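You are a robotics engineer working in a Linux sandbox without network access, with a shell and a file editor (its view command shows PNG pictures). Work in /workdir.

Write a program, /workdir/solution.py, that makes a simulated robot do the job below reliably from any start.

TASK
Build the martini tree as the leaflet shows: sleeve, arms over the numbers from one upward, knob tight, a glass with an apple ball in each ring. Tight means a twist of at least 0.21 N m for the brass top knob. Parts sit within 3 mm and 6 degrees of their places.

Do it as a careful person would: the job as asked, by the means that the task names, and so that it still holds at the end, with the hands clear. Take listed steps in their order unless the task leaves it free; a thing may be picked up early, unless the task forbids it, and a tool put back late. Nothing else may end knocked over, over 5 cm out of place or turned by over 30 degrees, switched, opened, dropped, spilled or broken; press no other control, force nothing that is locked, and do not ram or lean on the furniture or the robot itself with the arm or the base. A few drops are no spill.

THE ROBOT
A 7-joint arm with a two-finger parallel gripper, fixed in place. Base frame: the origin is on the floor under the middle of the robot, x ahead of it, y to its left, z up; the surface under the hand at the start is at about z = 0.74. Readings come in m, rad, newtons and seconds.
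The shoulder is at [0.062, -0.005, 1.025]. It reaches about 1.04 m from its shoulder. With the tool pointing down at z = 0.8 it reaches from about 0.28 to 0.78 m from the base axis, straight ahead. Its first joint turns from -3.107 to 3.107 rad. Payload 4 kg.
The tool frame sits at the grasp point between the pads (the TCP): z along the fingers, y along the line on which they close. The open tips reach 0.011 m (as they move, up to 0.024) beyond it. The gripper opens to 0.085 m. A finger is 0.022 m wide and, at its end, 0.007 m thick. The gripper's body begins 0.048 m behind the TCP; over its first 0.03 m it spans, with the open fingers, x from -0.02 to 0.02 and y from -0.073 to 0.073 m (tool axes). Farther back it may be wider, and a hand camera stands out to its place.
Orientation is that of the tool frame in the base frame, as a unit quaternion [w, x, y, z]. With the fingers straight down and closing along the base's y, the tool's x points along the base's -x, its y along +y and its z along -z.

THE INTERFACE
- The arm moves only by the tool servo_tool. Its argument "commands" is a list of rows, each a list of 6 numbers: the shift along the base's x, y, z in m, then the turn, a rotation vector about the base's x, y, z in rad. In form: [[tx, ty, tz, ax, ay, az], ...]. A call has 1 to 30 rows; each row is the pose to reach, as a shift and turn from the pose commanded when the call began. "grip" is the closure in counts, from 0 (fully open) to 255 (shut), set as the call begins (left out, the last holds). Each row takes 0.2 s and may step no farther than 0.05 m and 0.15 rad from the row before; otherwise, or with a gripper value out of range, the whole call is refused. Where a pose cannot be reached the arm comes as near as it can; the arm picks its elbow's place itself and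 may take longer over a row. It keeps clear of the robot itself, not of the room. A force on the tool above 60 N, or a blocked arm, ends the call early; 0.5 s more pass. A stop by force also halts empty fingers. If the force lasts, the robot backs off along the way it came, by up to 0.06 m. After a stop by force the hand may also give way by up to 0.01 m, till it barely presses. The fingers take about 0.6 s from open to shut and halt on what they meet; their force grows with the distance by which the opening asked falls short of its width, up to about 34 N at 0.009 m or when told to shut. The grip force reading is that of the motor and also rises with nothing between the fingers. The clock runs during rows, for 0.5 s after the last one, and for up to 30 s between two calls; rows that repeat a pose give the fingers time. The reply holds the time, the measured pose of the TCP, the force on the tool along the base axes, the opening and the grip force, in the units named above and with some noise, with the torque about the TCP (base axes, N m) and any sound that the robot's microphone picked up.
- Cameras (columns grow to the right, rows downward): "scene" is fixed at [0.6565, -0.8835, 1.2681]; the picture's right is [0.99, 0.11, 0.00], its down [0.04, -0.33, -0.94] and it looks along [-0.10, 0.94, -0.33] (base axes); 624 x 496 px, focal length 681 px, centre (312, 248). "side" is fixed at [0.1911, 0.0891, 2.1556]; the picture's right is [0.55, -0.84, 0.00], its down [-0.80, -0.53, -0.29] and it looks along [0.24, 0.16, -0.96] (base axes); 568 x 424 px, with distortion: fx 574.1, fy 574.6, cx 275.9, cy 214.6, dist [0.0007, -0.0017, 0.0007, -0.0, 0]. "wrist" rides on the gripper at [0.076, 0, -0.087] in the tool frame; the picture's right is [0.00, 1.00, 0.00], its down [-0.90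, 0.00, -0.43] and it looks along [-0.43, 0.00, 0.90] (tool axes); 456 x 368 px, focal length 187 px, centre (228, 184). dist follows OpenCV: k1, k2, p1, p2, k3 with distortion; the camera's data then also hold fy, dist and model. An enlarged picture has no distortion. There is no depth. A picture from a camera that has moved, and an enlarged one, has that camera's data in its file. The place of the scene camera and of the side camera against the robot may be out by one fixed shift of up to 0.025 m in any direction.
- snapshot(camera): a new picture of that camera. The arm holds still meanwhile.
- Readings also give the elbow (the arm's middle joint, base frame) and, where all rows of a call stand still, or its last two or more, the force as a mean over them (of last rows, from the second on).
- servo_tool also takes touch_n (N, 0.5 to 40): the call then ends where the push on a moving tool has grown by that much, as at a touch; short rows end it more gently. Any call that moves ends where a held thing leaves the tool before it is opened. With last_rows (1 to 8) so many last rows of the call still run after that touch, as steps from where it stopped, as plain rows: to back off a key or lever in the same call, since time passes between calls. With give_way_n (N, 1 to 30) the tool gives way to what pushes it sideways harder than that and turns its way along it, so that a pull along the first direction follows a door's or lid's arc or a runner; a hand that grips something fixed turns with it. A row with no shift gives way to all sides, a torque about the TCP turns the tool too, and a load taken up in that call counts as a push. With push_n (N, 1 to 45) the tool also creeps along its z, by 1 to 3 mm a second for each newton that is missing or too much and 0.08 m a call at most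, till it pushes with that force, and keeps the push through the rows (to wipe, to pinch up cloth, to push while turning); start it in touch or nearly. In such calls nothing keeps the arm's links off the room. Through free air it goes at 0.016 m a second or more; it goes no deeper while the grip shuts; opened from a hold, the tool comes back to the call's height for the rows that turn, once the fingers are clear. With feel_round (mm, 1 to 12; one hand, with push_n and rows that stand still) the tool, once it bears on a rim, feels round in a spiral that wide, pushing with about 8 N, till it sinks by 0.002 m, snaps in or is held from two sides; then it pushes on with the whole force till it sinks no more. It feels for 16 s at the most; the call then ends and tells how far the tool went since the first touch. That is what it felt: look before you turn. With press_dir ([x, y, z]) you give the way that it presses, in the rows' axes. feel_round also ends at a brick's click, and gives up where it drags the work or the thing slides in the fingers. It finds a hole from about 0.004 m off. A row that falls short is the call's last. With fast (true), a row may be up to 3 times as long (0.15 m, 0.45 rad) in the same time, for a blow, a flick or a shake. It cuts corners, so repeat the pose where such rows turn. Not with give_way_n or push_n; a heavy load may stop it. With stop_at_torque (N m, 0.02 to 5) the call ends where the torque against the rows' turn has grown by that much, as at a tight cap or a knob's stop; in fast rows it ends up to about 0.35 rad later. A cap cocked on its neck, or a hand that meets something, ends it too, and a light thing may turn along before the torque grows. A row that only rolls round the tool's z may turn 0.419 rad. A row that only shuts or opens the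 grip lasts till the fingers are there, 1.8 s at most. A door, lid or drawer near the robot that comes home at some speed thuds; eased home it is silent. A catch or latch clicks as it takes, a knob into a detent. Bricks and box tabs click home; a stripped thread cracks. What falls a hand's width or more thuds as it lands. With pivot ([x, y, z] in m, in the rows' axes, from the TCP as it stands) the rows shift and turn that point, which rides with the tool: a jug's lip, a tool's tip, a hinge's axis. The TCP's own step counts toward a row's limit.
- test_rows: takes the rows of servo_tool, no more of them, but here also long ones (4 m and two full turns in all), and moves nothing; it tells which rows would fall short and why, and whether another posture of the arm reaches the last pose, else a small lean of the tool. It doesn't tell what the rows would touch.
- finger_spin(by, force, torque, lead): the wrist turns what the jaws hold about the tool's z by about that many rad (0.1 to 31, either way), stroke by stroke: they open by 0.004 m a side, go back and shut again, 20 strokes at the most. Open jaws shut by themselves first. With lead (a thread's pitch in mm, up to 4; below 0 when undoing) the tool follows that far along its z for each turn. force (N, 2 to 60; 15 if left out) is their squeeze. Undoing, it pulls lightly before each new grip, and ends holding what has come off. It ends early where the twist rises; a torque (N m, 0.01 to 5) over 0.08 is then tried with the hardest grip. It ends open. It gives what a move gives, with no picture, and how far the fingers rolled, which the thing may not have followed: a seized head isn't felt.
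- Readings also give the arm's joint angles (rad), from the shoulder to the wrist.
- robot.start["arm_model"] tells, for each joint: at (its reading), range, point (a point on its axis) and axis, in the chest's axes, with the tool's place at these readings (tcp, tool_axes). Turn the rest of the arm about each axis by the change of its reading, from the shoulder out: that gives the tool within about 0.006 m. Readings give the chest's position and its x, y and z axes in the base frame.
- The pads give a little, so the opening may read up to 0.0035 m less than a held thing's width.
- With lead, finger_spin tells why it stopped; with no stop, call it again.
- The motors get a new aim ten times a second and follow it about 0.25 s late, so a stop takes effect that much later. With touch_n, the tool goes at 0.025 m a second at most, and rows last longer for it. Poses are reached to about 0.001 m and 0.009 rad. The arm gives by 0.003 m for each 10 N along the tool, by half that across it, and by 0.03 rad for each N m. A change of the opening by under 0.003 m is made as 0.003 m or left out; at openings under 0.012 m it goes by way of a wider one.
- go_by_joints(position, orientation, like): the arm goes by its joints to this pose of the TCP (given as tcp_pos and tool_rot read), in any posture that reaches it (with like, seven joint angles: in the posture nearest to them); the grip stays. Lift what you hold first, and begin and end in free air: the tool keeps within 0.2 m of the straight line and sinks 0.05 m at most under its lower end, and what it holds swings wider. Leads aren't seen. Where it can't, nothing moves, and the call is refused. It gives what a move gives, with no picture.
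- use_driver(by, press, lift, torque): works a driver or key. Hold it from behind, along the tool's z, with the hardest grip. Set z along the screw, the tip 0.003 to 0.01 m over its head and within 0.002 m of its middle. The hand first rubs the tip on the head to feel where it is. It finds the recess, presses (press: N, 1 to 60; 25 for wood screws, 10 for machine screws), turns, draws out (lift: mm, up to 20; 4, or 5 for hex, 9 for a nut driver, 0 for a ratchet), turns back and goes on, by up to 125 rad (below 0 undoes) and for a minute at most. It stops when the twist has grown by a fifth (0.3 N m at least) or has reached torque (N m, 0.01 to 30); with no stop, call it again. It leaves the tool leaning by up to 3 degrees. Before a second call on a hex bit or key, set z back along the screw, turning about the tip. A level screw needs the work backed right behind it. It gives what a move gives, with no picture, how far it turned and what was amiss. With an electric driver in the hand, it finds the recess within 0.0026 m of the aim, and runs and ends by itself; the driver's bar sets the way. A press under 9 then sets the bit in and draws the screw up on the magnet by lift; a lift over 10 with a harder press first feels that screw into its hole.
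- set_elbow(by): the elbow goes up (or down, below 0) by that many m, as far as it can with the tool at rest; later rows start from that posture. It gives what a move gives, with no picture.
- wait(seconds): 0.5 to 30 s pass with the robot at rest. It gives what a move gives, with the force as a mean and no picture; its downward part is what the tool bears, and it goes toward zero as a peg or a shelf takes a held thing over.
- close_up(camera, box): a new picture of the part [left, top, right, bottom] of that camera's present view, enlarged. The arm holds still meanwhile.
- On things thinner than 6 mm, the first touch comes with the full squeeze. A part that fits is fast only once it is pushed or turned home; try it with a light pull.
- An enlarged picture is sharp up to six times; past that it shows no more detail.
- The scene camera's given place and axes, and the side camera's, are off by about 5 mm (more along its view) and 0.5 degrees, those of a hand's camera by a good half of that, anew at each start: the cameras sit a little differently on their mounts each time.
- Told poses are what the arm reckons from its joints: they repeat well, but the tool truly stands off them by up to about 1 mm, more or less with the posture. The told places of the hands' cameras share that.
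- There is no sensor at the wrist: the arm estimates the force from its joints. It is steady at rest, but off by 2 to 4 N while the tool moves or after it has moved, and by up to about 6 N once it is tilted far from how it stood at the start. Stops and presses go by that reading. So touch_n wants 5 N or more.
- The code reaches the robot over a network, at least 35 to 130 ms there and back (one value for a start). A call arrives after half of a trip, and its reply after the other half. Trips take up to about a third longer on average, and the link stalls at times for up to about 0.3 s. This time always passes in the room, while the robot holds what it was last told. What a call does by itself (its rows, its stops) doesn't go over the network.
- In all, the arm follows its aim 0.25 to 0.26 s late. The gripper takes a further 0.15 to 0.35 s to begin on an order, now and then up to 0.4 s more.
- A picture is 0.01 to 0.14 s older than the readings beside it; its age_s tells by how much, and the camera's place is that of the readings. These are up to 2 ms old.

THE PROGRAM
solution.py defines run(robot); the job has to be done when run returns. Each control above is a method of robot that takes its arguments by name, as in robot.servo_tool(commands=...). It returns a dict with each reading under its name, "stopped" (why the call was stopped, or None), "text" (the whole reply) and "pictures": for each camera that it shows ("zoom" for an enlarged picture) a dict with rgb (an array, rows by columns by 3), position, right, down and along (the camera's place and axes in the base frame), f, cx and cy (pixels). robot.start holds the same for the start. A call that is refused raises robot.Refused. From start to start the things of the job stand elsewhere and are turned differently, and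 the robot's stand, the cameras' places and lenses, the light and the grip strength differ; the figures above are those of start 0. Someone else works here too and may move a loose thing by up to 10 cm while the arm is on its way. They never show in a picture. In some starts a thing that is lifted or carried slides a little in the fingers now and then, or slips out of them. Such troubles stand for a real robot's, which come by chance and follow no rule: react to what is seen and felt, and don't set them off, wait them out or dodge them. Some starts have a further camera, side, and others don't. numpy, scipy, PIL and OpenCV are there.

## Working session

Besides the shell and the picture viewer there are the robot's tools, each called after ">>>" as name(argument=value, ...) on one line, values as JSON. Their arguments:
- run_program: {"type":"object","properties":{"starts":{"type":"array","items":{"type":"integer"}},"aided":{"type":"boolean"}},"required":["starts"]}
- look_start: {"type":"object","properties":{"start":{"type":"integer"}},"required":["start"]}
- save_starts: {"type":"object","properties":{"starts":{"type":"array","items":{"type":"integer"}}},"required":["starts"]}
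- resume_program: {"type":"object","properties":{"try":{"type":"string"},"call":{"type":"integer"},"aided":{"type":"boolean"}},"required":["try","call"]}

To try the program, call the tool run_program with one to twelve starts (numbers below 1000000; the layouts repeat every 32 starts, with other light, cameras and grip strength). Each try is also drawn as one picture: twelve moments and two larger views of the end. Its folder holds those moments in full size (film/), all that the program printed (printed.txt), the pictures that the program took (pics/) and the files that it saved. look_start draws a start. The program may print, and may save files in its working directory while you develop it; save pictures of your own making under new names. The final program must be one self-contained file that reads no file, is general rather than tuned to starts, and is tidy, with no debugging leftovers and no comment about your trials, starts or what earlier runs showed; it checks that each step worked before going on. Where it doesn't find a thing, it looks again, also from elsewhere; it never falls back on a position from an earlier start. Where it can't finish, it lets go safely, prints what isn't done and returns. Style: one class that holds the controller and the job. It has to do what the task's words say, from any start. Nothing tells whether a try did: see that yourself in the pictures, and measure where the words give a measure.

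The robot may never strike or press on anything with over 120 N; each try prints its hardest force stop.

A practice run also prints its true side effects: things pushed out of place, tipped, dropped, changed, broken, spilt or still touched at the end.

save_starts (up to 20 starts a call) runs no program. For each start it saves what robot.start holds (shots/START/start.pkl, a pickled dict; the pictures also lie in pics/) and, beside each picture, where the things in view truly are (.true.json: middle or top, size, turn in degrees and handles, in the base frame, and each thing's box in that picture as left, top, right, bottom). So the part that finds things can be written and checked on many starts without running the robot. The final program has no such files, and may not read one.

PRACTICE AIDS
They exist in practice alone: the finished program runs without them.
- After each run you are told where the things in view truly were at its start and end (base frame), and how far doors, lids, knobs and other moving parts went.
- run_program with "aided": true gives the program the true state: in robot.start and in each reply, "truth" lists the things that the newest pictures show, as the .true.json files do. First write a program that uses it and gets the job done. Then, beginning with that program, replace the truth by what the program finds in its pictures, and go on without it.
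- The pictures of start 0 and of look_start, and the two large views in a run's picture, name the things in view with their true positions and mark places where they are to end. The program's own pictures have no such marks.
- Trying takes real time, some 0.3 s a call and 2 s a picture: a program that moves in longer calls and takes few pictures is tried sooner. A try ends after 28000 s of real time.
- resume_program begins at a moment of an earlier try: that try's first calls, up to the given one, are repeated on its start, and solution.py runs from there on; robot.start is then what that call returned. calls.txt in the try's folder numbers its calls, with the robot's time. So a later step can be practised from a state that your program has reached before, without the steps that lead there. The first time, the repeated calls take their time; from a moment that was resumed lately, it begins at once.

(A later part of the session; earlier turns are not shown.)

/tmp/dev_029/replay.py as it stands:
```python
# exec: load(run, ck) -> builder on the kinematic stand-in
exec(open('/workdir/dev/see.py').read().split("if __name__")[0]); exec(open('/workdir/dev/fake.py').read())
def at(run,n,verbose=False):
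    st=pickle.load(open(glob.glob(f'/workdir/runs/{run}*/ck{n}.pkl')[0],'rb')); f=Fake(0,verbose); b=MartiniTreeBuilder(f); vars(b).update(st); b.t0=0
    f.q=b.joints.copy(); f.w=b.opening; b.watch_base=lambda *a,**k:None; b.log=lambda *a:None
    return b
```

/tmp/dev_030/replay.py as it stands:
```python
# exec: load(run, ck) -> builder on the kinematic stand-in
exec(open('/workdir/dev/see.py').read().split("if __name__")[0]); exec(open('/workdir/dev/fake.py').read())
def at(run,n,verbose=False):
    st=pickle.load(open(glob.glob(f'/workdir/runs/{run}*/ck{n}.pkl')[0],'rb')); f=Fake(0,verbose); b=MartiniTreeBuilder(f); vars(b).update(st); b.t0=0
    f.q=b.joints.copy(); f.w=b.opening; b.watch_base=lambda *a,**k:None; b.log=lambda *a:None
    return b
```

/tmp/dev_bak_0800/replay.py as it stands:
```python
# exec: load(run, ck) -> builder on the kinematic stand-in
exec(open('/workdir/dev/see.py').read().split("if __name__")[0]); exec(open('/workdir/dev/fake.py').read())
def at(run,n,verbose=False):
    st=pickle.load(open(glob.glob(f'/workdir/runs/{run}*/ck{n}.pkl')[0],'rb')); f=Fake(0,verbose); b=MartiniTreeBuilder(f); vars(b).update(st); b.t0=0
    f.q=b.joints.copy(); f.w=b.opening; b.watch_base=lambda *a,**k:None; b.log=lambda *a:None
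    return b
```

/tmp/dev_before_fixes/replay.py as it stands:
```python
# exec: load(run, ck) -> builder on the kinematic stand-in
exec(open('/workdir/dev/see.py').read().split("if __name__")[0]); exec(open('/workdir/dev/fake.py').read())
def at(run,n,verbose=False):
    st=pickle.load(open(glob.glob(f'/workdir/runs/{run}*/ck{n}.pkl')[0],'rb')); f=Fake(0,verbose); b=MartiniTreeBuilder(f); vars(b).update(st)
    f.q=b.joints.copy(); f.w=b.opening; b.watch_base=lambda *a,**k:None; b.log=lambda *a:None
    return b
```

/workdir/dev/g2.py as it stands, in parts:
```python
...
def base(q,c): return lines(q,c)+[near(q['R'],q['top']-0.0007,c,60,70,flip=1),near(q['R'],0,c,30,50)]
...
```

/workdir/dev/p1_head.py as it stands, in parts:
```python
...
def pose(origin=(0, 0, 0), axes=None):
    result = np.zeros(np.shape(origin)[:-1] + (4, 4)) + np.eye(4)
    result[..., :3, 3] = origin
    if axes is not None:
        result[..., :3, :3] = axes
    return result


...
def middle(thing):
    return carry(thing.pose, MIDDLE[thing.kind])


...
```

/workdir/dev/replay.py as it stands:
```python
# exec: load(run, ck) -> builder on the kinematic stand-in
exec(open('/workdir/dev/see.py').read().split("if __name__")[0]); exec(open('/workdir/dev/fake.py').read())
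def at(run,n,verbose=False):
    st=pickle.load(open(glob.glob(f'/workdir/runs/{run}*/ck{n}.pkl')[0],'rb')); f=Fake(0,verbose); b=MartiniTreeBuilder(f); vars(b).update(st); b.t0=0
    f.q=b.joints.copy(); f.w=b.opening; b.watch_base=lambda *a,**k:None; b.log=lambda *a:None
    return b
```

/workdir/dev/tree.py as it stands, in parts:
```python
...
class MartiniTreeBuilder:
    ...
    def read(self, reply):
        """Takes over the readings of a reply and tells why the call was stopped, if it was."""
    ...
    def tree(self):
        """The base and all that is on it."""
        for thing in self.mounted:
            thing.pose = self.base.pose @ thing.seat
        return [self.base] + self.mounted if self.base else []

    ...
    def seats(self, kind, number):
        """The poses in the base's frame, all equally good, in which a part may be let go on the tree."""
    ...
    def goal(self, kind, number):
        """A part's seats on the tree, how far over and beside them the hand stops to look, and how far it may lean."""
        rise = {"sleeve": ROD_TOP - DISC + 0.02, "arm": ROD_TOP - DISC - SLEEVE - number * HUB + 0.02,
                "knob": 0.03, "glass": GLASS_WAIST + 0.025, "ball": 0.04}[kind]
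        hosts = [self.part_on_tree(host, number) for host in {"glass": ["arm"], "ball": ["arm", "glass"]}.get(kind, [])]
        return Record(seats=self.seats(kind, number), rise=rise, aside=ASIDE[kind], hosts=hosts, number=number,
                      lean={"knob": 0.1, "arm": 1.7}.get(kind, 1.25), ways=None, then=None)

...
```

>>> run_program(starts=[68,91,77,95,88,64,71,80,83,94])

```text
start 68: the program ran to its end; ended at 1415 s after 754 calls; force stops 0; side effects: none; picture: runs/041_start68/film.png
truly, at the start (base frame, m): martini tree base middle [0.495, -0.014, 0.858], turned 132.0 degrees; long brass sleeve middle [0.443, 0.156, 0.783], turned 135.0 degrees; brass tree arm middle [0.297, 0.23, 0.762], turned -119.0 degrees; tasting glass middle [0.668, -0.334, 0.782], turned -169.0 degrees; apple ball middle [0.323, -0.169, 0.751], turned -21.0 degrees; brass tree arm middle [0.393, 0.263, 0.762], turned 90.0 degrees; tasting glass middle [0.502, -0.158, 0.763], turned 177.0 degrees; apple ball middle [0.328, -0.366, 0.759], turned -149.0 degrees; brass tree arm middle [0.455, 0.263, 0.762], turned 90.0 degrees; tasting glass middle [0.4, -0.24, 0.79], turned -90.0 degrees; apple ball middle [0.273, -0.302, 0.751], turned -82.0 degrees; brass tree arm middle [0.517, 0.263, 0.762], turned 90.0 degrees; tasting glass middle [0.57, -0.33, 0.79], turned -90.0 degrees; apple ball middle [0.377, -0.305, 0.759], turned -90.0 degrees; brass tree arm middle [0.629, 0.284, 0.76], turned 123.0 degrees; tasting glass middle [0.485, -0.33, 0.79], turned -90.0 degrees
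truly, at the end (base frame, m): martini tree base middle [0.495, -0.014, 0.858], turned 132.0 degrees; long brass sleeve middle [0.495, -0.014, 0.789], turned 113.0 degrees; brass tree arm middle [0.448, -0.019, 0.894], turned -174.0 degrees; tasting glass middle [0.568, -0.056, 0.913], turned -93.0 degrees; apple ball middle [0.568, -0.057, 0.936], turned 19.0 degrees; brass tree arm middle [0.536, -0.038, 0.95], turned -30.0 degrees; tasting glass middle [0.411, -0.022, 0.857], turned 9.0 degrees; apple ball middle [0.41, -0.023, 0.88], turned -36.0 degrees; brass tree arm middle [0.485, -0.061, 0.922], turned -103.0 degrees; tasting glass middle [0.461, 0.063, 0.829], turned -46.0 degrees; apple ball middle [0.477, -0.097, 0.908], turned -42.0 degrees; brass tree arm middle [0.53, 0.017, 0.838], turned 41.0 degrees; tasting glass middle [0.477, -0.097, 0.885], turned -13.0 degrees; apple ball middle [0.558, 0.042, 0.823], turned -20.0 degrees; brass tree arm middle [0.476, 0.029, 0.866], turned 113.0 degrees; tasting glass middle [0.558, 0.042, 0.8], turned -154.0 degrees
The martini tree is built.
real 1904 cpu 411 calls 753

start 91: the program ran to its end; ended at 1517 s after 929 calls; force stops 0; side effects: none; picture: runs/041_start91/film.png
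truly, at the start (base frame, m): martini tree base middle [0.578, 0.254, 0.858], turned 165.0 degrees; long brass sleeve middle [0.479, 0.355, 0.754], turned -140.0 degrees; brass tree arm middle [0.347, 0.222, 0.759], turned -33.0 degrees; tasting glass middle [0.796, 0.15, 0.79], turned -47.0 degrees; apple ball middle [0.622, 0.027, 0.759], turned 153.0 degrees; brass tree arm middle [0.279, 0.39, 0.762], turned 134.0 degrees; tasting glass middle [0.734, 0.092, 0.79], turned -47.0 degrees; apple ball middle [0.708, -0.106, 0.759], turned -159.0 degrees; brass tree arm middle [0.324, 0.432, 0.762], turned 134.0 degrees; tasting glass middle [0.672, 0.033, 0.79], turned -47.0 degrees; apple ball middle [0.639, -0.063, 0.759], turned -119.0 degrees; brass tree arm middle [0.368, 0.475, 0.762], turned 134.0 degrees; tasting glass middle [0.852, -0.043, 0.763], turned -160.0 degrees; apple ball middle [0.7, -0.03, 0.759], turned -47.0 degrees; brass tree arm middle [0.462, 0.619, 0.754], turned 132.0 degrees; tasting glass middle [0.796, 0.026, 0.79], turned -47.0 degrees
truly, at the end (base frame, m): martini tree base middle [0.578, 0.254, 0.858], turned 165.0 degrees; long brass sleeve middle [0.578, 0.254, 0.789], turned 3.0 degrees; brass tree arm middle [0.595, 0.21, 0.922], turned -69.0 degrees; tasting glass middle [0.608, 0.175, 0.885], turned 13.0 degrees; apple ball middle [0.663, 0.258, 0.935], turned 168.0 degrees; brass tree arm middle [0.541, 0.224, 0.894], turned -141.0 degrees; tasting glass middle [0.507, 0.301, 0.829], turned -94.0 degrees; apple ball middle [0.507, 0.301, 0.852], turned -90.0 degrees; brass tree arm middle [0.625, 0.257, 0.95], turned 3.0 degrees; tasting glass middle [0.6, 0.336, 0.8], turned -90.0 degrees; apple ball middle [0.6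, 0.336, 0.823], turned 19.0 degrees; brass tree arm middle [0.538, 0.28, 0.866], turned 147.0 degrees; tasting glass middle [0.663, 0.258, 0.912], turned -42.0 degrees; apple ball middle [0.608, 0.175, 0.908], turned -23.0 degrees; brass tree arm middle [0.59, 0.3, 0.838], turned 75.0 degrees; tasting glass middle [0.512, 0.201, 0.856], turned 54.0 degrees
Trying again: found no knob that can be gripped.
The martini tree is built.
real 1809 cpu 262 calls 925

start 77: the program ran to its end; ended at 1231 s after 671 calls; force stops 0; side effects: none; picture: runs/041_start77/film.png
truly, at the start (base frame, m): martini tree base middle [0.362, 0.417, 0.858], turned 53.0 degrees; long brass sleeve middle [0.233, 0.531, 0.783], turned 1.0 degrees; brass tree arm middle [0.06, 0.414, 0.76], turned -65.0 degrees; tasting glass middle [0.682, 0.315, 0.782], turned 68.0 degrees; apple ball middle [0.483, 0.022, 0.759], turned -106.0 degrees; brass tree arm middle [0.099, 0.525, 0.762], turned 138.0 degrees; tasting glass middle [0.526, 0.226, 0.79], turned -45.0 degrees; apple ball middle [0.476, 0.089, 0.759], turned 94.0 degrees; brass tree arm middle [0.141, 0.571, 0.762], turned 138.0 degrees; tasting glass middle [0.466, 0.165, 0.79], turned -45.0 degrees; apple ball middle [0.49, 0.071, 0.759], turned 150.0 degrees; brass tree arm middle [0.182, 0.617, 0.762], turned 138.0 degrees; tasting glass middle [0.78, 0.273, 0.782], turned -58.0 degrees; apple ball middle [0.524, 0.054, 0.759], turned 137.0 degrees; brass tree arm middle [0.22, 0.763, 0.754], turned 134.0 degrees; tasting glass middle [0.59, 0.162, 0.79], turned -45.0 degrees
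truly, at the end (base frame, m): martini tree base middle [0.362, 0.417, 0.858], turned 53.0 degrees; long brass sleeve middle [0.362, 0.418, 0.789], turned -37.0 degrees; brass tree arm middle [0.401, 0.445, 0.866], turned 35.0 degrees; tasting glass middle [0.277, 0.419, 0.884], turned 74.0 degrees; apple ball middle [0.337, 0.498, 0.88], turned -11.0 degrees; brass tree arm middle [0.314, 0.418, 0.922], turned 179.0 degrees; tasting glass middle [0.337, 0.498, 0.857], turned 130.0 degrees; apple ball middle [0.277, 0.419, 0.907], turned 162.0 degrees; brass tree arm middle [0.346, 0.373, 0.95], turned -109.0 degrees; tasting glass middle [0.431, 0.466, 0.829], turned -33.0 degrees; apple ball middle [0.334, 0.337, 0.936], turned -132.0 degrees; brass tree arm middle [0.4, 0.389, 0.838], turned -37.0 degrees; tasting glass middle [0.334, 0.337, 0.913], turned 99.0 degrees; apple ball middle [0.431, 0.466, 0.852], turned -169.0 degrees; brass tree arm middle [0.348, 0.463, 0.894], turned 107.0 degrees; tasting glass middle [0.431, 0.366, 0.801], turned 128.0 degrees
The martini tree is built.
real 1590 cpu 189 calls 669

start 95: the program ran to its end; ended at 1226 s after 676 calls; force stops 0; side effects: none; picture: runs/041_start95/film.png
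truly, at the start (base frame, m): martini tree base middle [0.513, 0.307, 0.858], turned -180.0 degrees; long brass sleeve middle [0.455, 0.48, 0.754], turned 45.0 degrees; brass tree arm middle [0.249, 0.328, 0.762], turned -135.0 degrees; tasting glass middle [0.716, 0.249, 0.79], turned -45.0 degrees; apple ball middle [0.52, 0.046, 0.751], turned 81.0 degrees; brass tree arm middle [0.223, 0.472, 0.762], turned 136.0 degrees; tasting glass middle [0.656, 0.188, 0.79], turned -45.0 degrees; apple ball middle [0.578, 0.044, 0.759], turned -45.0 degrees; brass tree arm middle [0.266, 0.517, 0.762], turned 136.0 degrees; tasting glass middle [0.597, 0.128, 0.79], turned -45.0 degrees; apple ball middle [0.622, -0.026, 0.759], turned 115.0 degrees; brass tree arm middle [0.309, 0.562, 0.762], turned 136.0 degrees; tasting glass middle [0.849, 0.158, 0.782], turned 134.0 degrees; apple ball middle [0.594, 0.002, 0.759], turned -27.0 degrees; brass tree arm middle [0.352, 0.606, 0.762], turned 136.0 degrees; tasting glass middle [0.72, 0.125, 0.79], turned -45.0 degrees
truly, at the end (base frame, m): martini tree base middle [0.513, 0.307, 0.858], turned -180.0 degrees; long brass sleeve middle [0.513, 0.307, 0.789], turned 162.0 degrees; brass tree arm middle [0.467, 0.321, 0.866], turned 163.0 degrees; tasting glass middle [0.564, 0.239, 0.885], turned -29.0 degrees; apple ball middle [0.593, 0.334, 0.935], turned 104.0 degrees; brass tree arm middle [0.485, 0.268, 0.894], turned -126.0 degrees; tasting glass middle [0.432, 0.332, 0.828], turned -32.0 degrees; apple ball middle [0.432, 0.332, 0.851], turned -2.0 degrees; brass tree arm middle [0.557, 0.322, 0.95], turned 18.0 degrees; tasting glass middle [0.512, 0.392, 0.8], turned -105.0 degrees; apple ball middle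 [0.463, 0.238, 0.88], turned 153.0 degrees; brass tree arm middle [0.541, 0.269, 0.922], turned -53.0 degrees; tasting glass middle [0.593, 0.334, 0.912], turned 93.0 degrees; apple ball middle [0.512, 0.392, 0.823], turned 113.0 degrees; brass tree arm middle [0.512, 0.354, 0.838], turned 90.0 degrees; tasting glass middle [0.463, 0.238, 0.857], turned 76.0 degrees
The martini tree is built.
real 1545 cpu 187 calls 673

start 88: the program ran to its end; ended at 2881 s after 1241 calls; force stops 0; side effects: none; picture: runs/041_start88/film.png
truly, at the start (base frame, m): martini tree base middle [0.21, 0.532, 0.858], turned 151.0 degrees; long brass sleeve middle [0.101, 0.646, 0.754], turned 47.0 degrees; brass tree arm middle [-0.121, 0.644, 0.762], turned 136.0 degrees; tasting glass middle [0.436, 0.423, 0.79], turned -48.0 degrees; apple ball middle [0.366, 0.287, 0.759], turned -130.0 degrees; brass tree arm middle [-0.078, 0.689, 0.762], turned 136.0 degrees; tasting glass middle [0.372, 0.367, 0.79], turned -48.0 degrees; apple ball middle [0.31, 0.25, 0.759], turned 5.0 degrees; brass tree arm middle [-0.035, 0.733, 0.762], turned 136.0 degrees; tasting glass middle [0.268, 0.4, 0.763], turned 32.0 degrees; apple ball middle [0.334, 0.157, 0.759], turned 79.0 degrees; brass tree arm middle [0.008, 0.778, 0.762], turned 136.0 degrees; tasting glass middle [0.58, 0.415, 0.782], turned -20.0 degrees; apple ball middle [0.397, 0.215, 0.759], turned 43.0 degrees; brass tree arm middle [0.092, 0.847, 0.762], turned 19.0 degrees; tasting glass middle [0.432, 0.3, 0.79], turned -48.0 degrees
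truly, at the end (base frame, m): martini tree base middle [0.21, 0.532, 0.858], turned 151.0 degrees; long brass sleeve middle [0.209, 0.532, 0.789], turned 64.0 degrees; brass tree arm middle [0.216, 0.485, 0.922], turned -83.0 degrees; tasting glass middle [0.69, 0.262, 0.782], turned 68.0 degrees; apple ball middle [0.366, 0.287, 0.759], turned -130.0 degrees; brass tree arm middle [0.256, 0.524, 0.95], turned -11.0 degrees; tasting glass middle [0.65, 0.332, 0.782], turned -55.0 degrees; apple ball middle [0.31, 0.25, 0.759], turned 5.0 degrees; brass tree arm middle [0.177, 0.567, 0.866], turned 133.0 degrees; tasting glass middle [0.52, 0.132, 0.782], turned -104.0 degrees; apple ball middle [0.334, 0.157, 0.759], turned 79.0 degrees; brass tree arm middle [0.167, 0.512, 0.894], turned -155.0 degrees; tasting glass middle [0.58, 0.415, 0.782], turned -20.0 degrees; apple ball middle [0.397, 0.215, 0.759], turned 43.0 degrees; brass tree arm middle [0.232, 0.574, 0.838], turned 61.0 degrees; tasting glass middle [0.57, 0.252, 0.782], turned -86.0 degrees
Trying again: found no place for the glass.
Trying again: the glass is not where it was.
Not done: glass 1, glass 2, glass 3, glass 4, glass 5, ball 1, ball 2, ball 3, ball 4, ball 5.
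real 22440 cpu 19838 calls 1240

start 64: the program ran to its end; ended at 1161 s after 673 calls; force stops 0; side effects: none; picture: runs/041_start64/film.png
truly, at the start (base frame, m): martini tree base middle [0.484, 0.395, 0.858], turned -18.0 degrees; long brass sleeve middle [0.357, 0.507, 0.783], turned -107.0 degrees; brass tree arm middle [0.197, 0.457, 0.762], turned 142.0 degrees; tasting glass middle [0.725, 0.288, 0.79], turned -49.0 degrees; apple ball middle [0.625, 0.02, 0.759], turned 128.0 degrees; brass tree arm middle [0.235, 0.506, 0.762], turned 142.0 degrees; tasting glass middle [0.662, 0.232, 0.79], turned -49.0 degrees; apple ball middle [0.669, 0.098, 0.762], turned 29.0 degrees; brass tree arm middle [0.273, 0.555, 0.762], turned 142.0 degrees; tasting glass middle [0.598, 0.176, 0.79], turned -49.0 degrees; apple ball middle [0.524, 0.148, 0.759], turned 39.0 degrees; brass tree arm middle [0.312, 0.604, 0.762], turned 142.0 degrees; tasting glass middle [0.825, 0.225, 0.79], turned 10.0 degrees; apple ball middle [0.567, 0.112, 0.759], turned -59.0 degrees; brass tree arm middle [0.343, 0.674, 0.762], turned 151.0 degrees; tasting glass middle [0.721, 0.164, 0.79], turned -49.0 degrees
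truly, at the end (base frame, m): martini tree base middle [0.484, 0.395, 0.858], turned -18.0 degrees; long brass sleeve middle [0.484, 0.395, 0.789], turned -108.0 degrees; brass tree arm middle [0.522, 0.423, 0.894], turned 36.0 degrees; tasting glass middle [0.553, 0.445, 0.856], turned -39.0 degrees; apple ball middle [0.552, 0.345, 0.852], turned 171.0 degrees; brass tree arm middle [0.522, 0.367, 0.866], turned -36.0 degrees; tasting glass middle [0.457, 0.476, 0.885], turned -67.0 degrees; apple ball middle [0.457, 0.315, 0.824], turned 45.0 degrees; brass tree arm middle [0.469, 0.44, 0.922], turned 108.0 degrees; tasting glass middle [0.457, 0.315, 0.801], turned 38.0 degrees; apple ball middle [0.399, 0.395, 0.936], turned 66.0 degrees; brass tree arm middle [0.437, 0.395, 0.95], turned 180.0 degrees; tasting glass middle [0.399, 0.396, 0.913], turned -53.0 degrees; apple ball middle [0.457, 0.476, 0.908], turned -31.0 degrees; brass tree arm middle [0.469, 0.35, 0.838], turned -108.0 degrees; tasting glass middle [0.552, 0.345, 0.829], turned -9.0 degrees
The martini tree is built.
real 1509 cpu 199 calls 670

start 71: the program ran to its end; ended at 1233 s after 693 calls; force stops 0; side effects: none; picture: runs/041_start71/film.png
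truly, at the start (base frame, m): martini tree base middle [0.481, 0.255, 0.858], turned -147.0 degrees; long brass sleeve middle [0.268, 0.26, 0.783], turned -122.0 degrees; brass tree arm middle [0.192, 0.344, 0.762], turned 137.0 degrees; tasting glass middle [0.702, 0.169, 0.79], turned -46.0 degrees; apple ball middle [0.525, 0.033, 0.759], turned -22.0 degrees; brass tree arm middle [0.235, 0.389, 0.762], turned 137.0 degrees; tasting glass middle [0.641, 0.109, 0.79], turned -46.0 degrees; apple ball middle [0.571, -0.062, 0.759], turned -172.0 degrees; brass tree arm middle [0.277, 0.434, 0.762], turned 137.0 degrees; tasting glass middle [0.58, 0.05, 0.79], turned -46.0 degrees; apple ball middle [0.499, -0.001, 0.759], turned -69.0 degrees; brass tree arm middle [0.32, 0.479, 0.762], turned 137.0 degrees; tasting glass middle [0.877, 0.137, 0.782], turned 15.0 degrees; apple ball middle [0.53, -0.031, 0.759], turned -67.0 degrees; brass tree arm middle [0.387, 0.561, 0.762], turned -4.0 degrees; tasting glass middle [0.77, -0.031, 0.763], turned 39.0 degrees
truly, at the end (base frame, m): martini tree base middle [0.481, 0.255, 0.858], turned -147.0 degrees; long brass sleeve middle [0.481, 0.255, 0.789], turned -165.0 degrees; brass tree arm middle [0.511, 0.292, 0.95], turned 50.0 degrees; tasting glass middle [0.476, 0.171, 0.857], turned -178.0 degrees; apple ball middle [0.399, 0.234, 0.851], turned -32.0 degrees; brass tree arm middle [0.525, 0.238, 0.922], turned -22.0 degrees; tasting glass middle [0.399, 0.234, 0.828], turned -1.0 degrees; apple ball middle [0.534, 0.321, 0.936], turned -128.0 degrees; brass tree arm middle [0.455, 0.295, 0.838], turned 122.0 degrees; tasting glass middle [0.435, 0.327, 0.801], turned -64.0 degrees; apple ball middle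 [0.56, 0.224, 0.908], turned -19.0 degrees; brass tree arm middle [0.478, 0.208, 0.894], turned -94.0 degrees; tasting glass middle [0.56, 0.224, 0.885], turned 67.0 degrees; apple ball middle [0.476, 0.171, 0.88], turned -78.0 degrees; brass tree arm middle [0.435, 0.244, 0.866], turned -166.0 degrees; tasting glass middle [0.534, 0.322, 0.913], turned -12.0 degrees
Trying again: the glass has slid in the fingers.
The martini tree is built.
real 1560 cpu 197 calls 691

start 80: the program ran to its end; ended at 1208 s after 660 calls; force stops 0; side effects: none; picture: runs/041_start80/film.png
truly, at the start (base frame, m): martini tree base middle [0.488, -0.044, 0.858], turned -132.0 degrees; long brass sleeve middle [0.592, 0.097, 0.783], turned 149.0 degrees; brass tree arm middle [0.305, 0.156, 0.762], turned 90.0 degrees; tasting glass middle [0.577, -0.336, 0.79], turned -7.0 degrees; apple ball middle [0.308, -0.249, 0.751], turned 64.0 degrees; brass tree arm middle [0.393, 0.213, 0.762], turned 90.0 degrees; tasting glass middle [0.499, -0.291, 0.79], turned -91.0 degrees; apple ball middle [0.395, -0.419, 0.759], turned 148.0 degrees; brass tree arm middle [0.455, 0.213, 0.762], turned 90.0 degrees; tasting glass middle [0.414, -0.289, 0.79], turned -91.0 degrees; apple ball middle [0.429, -0.345, 0.759], turned 136.0 degrees; brass tree arm middle [0.517, 0.213, 0.762], turned 90.0 degrees; tasting glass middle [0.679, -0.419, 0.782], turned -158.0 degrees; apple ball middle [0.3, -0.409, 0.751], turned -14.0 degrees; brass tree arm middle [0.65, 0.226, 0.759], turned 1.0 degrees; tasting glass middle [0.497, -0.381, 0.79], turned -91.0 degrees
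truly, at the end (base frame, m): martini tree base middle [0.488, -0.044, 0.858], turned -132.0 degrees; long brass sleeve middle [0.488, -0.044, 0.789], turned 138.0 degrees; brass tree arm middle [0.452, -0.013, 0.838], turned 139.0 degrees; tasting glass middle [0.572, -0.052, 0.884], turned -21.0 degrees; apple ball middle [0.522, 0.034, 0.936], turned 111.0 degrees; brass tree arm middle [0.507, 0.0, 0.95], turned 66.0 degrees; tasting glass middle [0.424, 0.012, 0.801], turned -47.0 degrees; apple ball middle [0.506, -0.127, 0.88], turned -119.0 degrees; brass tree arm middle [0.535, -0.049, 0.922], turned -6.0 degrees; tasting glass middle [0.415, -0.087, 0.828], turned 105.0 degrees; apple ball middle [0.424, 0.012, 0.824], turned -86.0 degrees; brass tree arm middle [0.447, -0.068, 0.866], turned -150.0 degrees; tasting glass middle [0.522, 0.034, 0.913], turned -20.0 degrees; apple ball middle [0.572, -0.052, 0.907], turned 37.0 degrees; brass tree arm middle [0.498, -0.09, 0.894], turned -78.0 degrees; tasting glass middle [0.506, -0.126, 0.857], turned -74.0 degrees
The martini tree is built.
real 1637 cpu 248 calls 658

start 83: the program ran to its end; ended at 1259 s after 689 calls; force stops 0; side effects: none; picture: runs/041_start83/film.png
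truly, at the start (base frame, m): martini tree base middle [0.466, 0.419, 0.858], turned -137.0 degrees; long brass sleeve middle [0.316, 0.543, 0.783], turned 53.0 degrees; brass tree arm middle [0.128, 0.568, 0.762], turned 121.0 degrees; tasting glass middle [0.726, 0.33, 0.79], turned -147.0 degrees; apple ball middle [0.599, 0.072, 0.759], turned 42.0 degrees; brass tree arm middle [0.181, 0.601, 0.762], turned 121.0 degrees; tasting glass middle [0.619, 0.279, 0.79], turned -45.0 degrees; apple ball middle [0.621, 0.191, 0.759], turned 154.0 degrees; brass tree arm middle [0.234, 0.633, 0.762], turned 121.0 degrees; tasting glass middle [0.559, 0.219, 0.79], turned -45.0 degrees; apple ball middle [0.663, 0.146, 0.759], turned -88.0 degrees; brass tree arm middle [0.287, 0.665, 0.762], turned 121.0 degrees; tasting glass middle [0.779, 0.181, 0.763], turned -119.0 degrees; apple ball middle [0.57, 0.116, 0.759], turned 39.0 degrees; brass tree arm middle [0.339, 0.698, 0.762], turned 121.0 degrees; tasting glass middle [0.682, 0.216, 0.79], turned -45.0 degrees
truly, at the end (base frame, m): martini tree base middle [0.466, 0.419, 0.858], turned -137.0 degrees; long brass sleeve middle [0.466, 0.419, 0.789], turned 61.0 degrees; brass tree arm middle [0.489, 0.46, 0.95], turned 61.0 degrees; tasting glass middle [0.549, 0.404, 0.885], turned -78.0 degrees; apple ball middle [0.507, 0.493, 0.935], turned 90.0 degrees; brass tree arm middle [0.472, 0.372, 0.894], turned -83.0 degrees; tasting glass middle [0.389, 0.383, 0.829], turned -32.0 degrees; apple ball middle [0.389, 0.383, 0.852], turned 166.0 degrees; brass tree arm middle [0.434, 0.453, 0.838], turned 133.0 degrees; tasting glass middle [0.409, 0.481, 0.8], turned -62.0 degrees; apple ball middle [0.409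, 0.481, 0.823], turned 58.0 degrees; brass tree arm middle [0.513, 0.41, 0.922], turned -11.0 degrees; tasting glass middle [0.506, 0.493, 0.912], turned 46.0 degrees; apple ball middle [0.549, 0.403, 0.908], turned 55.0 degrees; brass tree arm middle [0.423, 0.399, 0.866], turned -155.0 degrees; tasting glass middle [0.477, 0.335, 0.857], turned 44.0 degrees
The martini tree is built.
real 1593 cpu 214 calls 686

start 94: the program ran to its end; ended at 1220 s after 681 calls; force stops 0; side effects: none; picture: runs/041_start94/film.png
truly, at the start (base frame, m): martini tree base middle [0.546, -0.182, 0.858], turned -88.0 degrees; long brass sleeve middle [0.589, -0.057, 0.783], turned 36.0 degrees; brass tree arm middle [0.289, 0.038, 0.76], turned 89.0 degrees; tasting glass middle [0.67, -0.592, 0.782], turned -85.0 degrees; apple ball middle [0.312, -0.429, 0.759], turned -92.0 degrees; brass tree arm middle [0.393, 0.063, 0.762], turned 90.0 degrees; tasting glass middle [0.47, -0.443, 0.79], turned -92.0 degrees; apple ball middle [0.31, -0.484, 0.759], turned -92.0 degrees; brass tree arm middle [0.455, 0.063, 0.762], turned 90.0 degrees; tasting glass middle [0.593, -0.352, 0.763], turned -12.0 degrees; apple ball middle [0.353, -0.542, 0.759], turned -176.0 degrees; brass tree arm middle [0.517, 0.063, 0.762], turned 90.0 degrees; tasting glass middle [0.559, -0.603, 0.782], turned 80.0 degrees; apple ball middle [0.295, -0.557, 0.759], turned 30.0 degrees; brass tree arm middle [0.596, 0.056, 0.762], turned -100.0 degrees; tasting glass middle [0.467, -0.533, 0.79], turned -92.0 degrees
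truly, at the end (base frame, m): martini tree base middle [0.546, -0.182, 0.858], turned -88.0 degrees; long brass sleeve middle [0.546, -0.182, 0.789], turned 37.0 degrees; brass tree arm middle [0.585, -0.209, 0.894], turned -35.0 degrees; tasting glass middle [0.613, -0.13, 0.884], turned -157.0 degrees; apple ball middle [0.461, -0.184, 0.823], turned -148.0 degrees; brass tree arm middle [0.53, -0.138, 0.95], turned 110.0 degrees; tasting glass middle [0.461, -0.184, 0.8], turned 17.0 degrees; apple ball middle [0.616, -0.23, 0.88], turned -54.0 degrees; brass tree arm middle [0.583, -0.153, 0.922], turned 38.0 degrees; tasting glass middle [0.517, -0.102, 0.913], turned 172.0 degrees; apple ball middle [0.522, -0.263, 0.852], turned -138.0 degrees; brass tree arm middle [0.533, -0.228, 0.866], turned -107.0 degrees; tasting glass middle [0.616, -0.23, 0.857], turned 142.0 degrees; apple ball middle [0.517, -0.102, 0.936], turned 78.0 degrees; brass tree arm middle [0.499, -0.183, 0.838], turned -179.0 degrees; tasting glass middle [0.522, -0.263, 0.829], turned -27.0 degrees
The martini tree is built.
real 1528 cpu 199 calls 679
```

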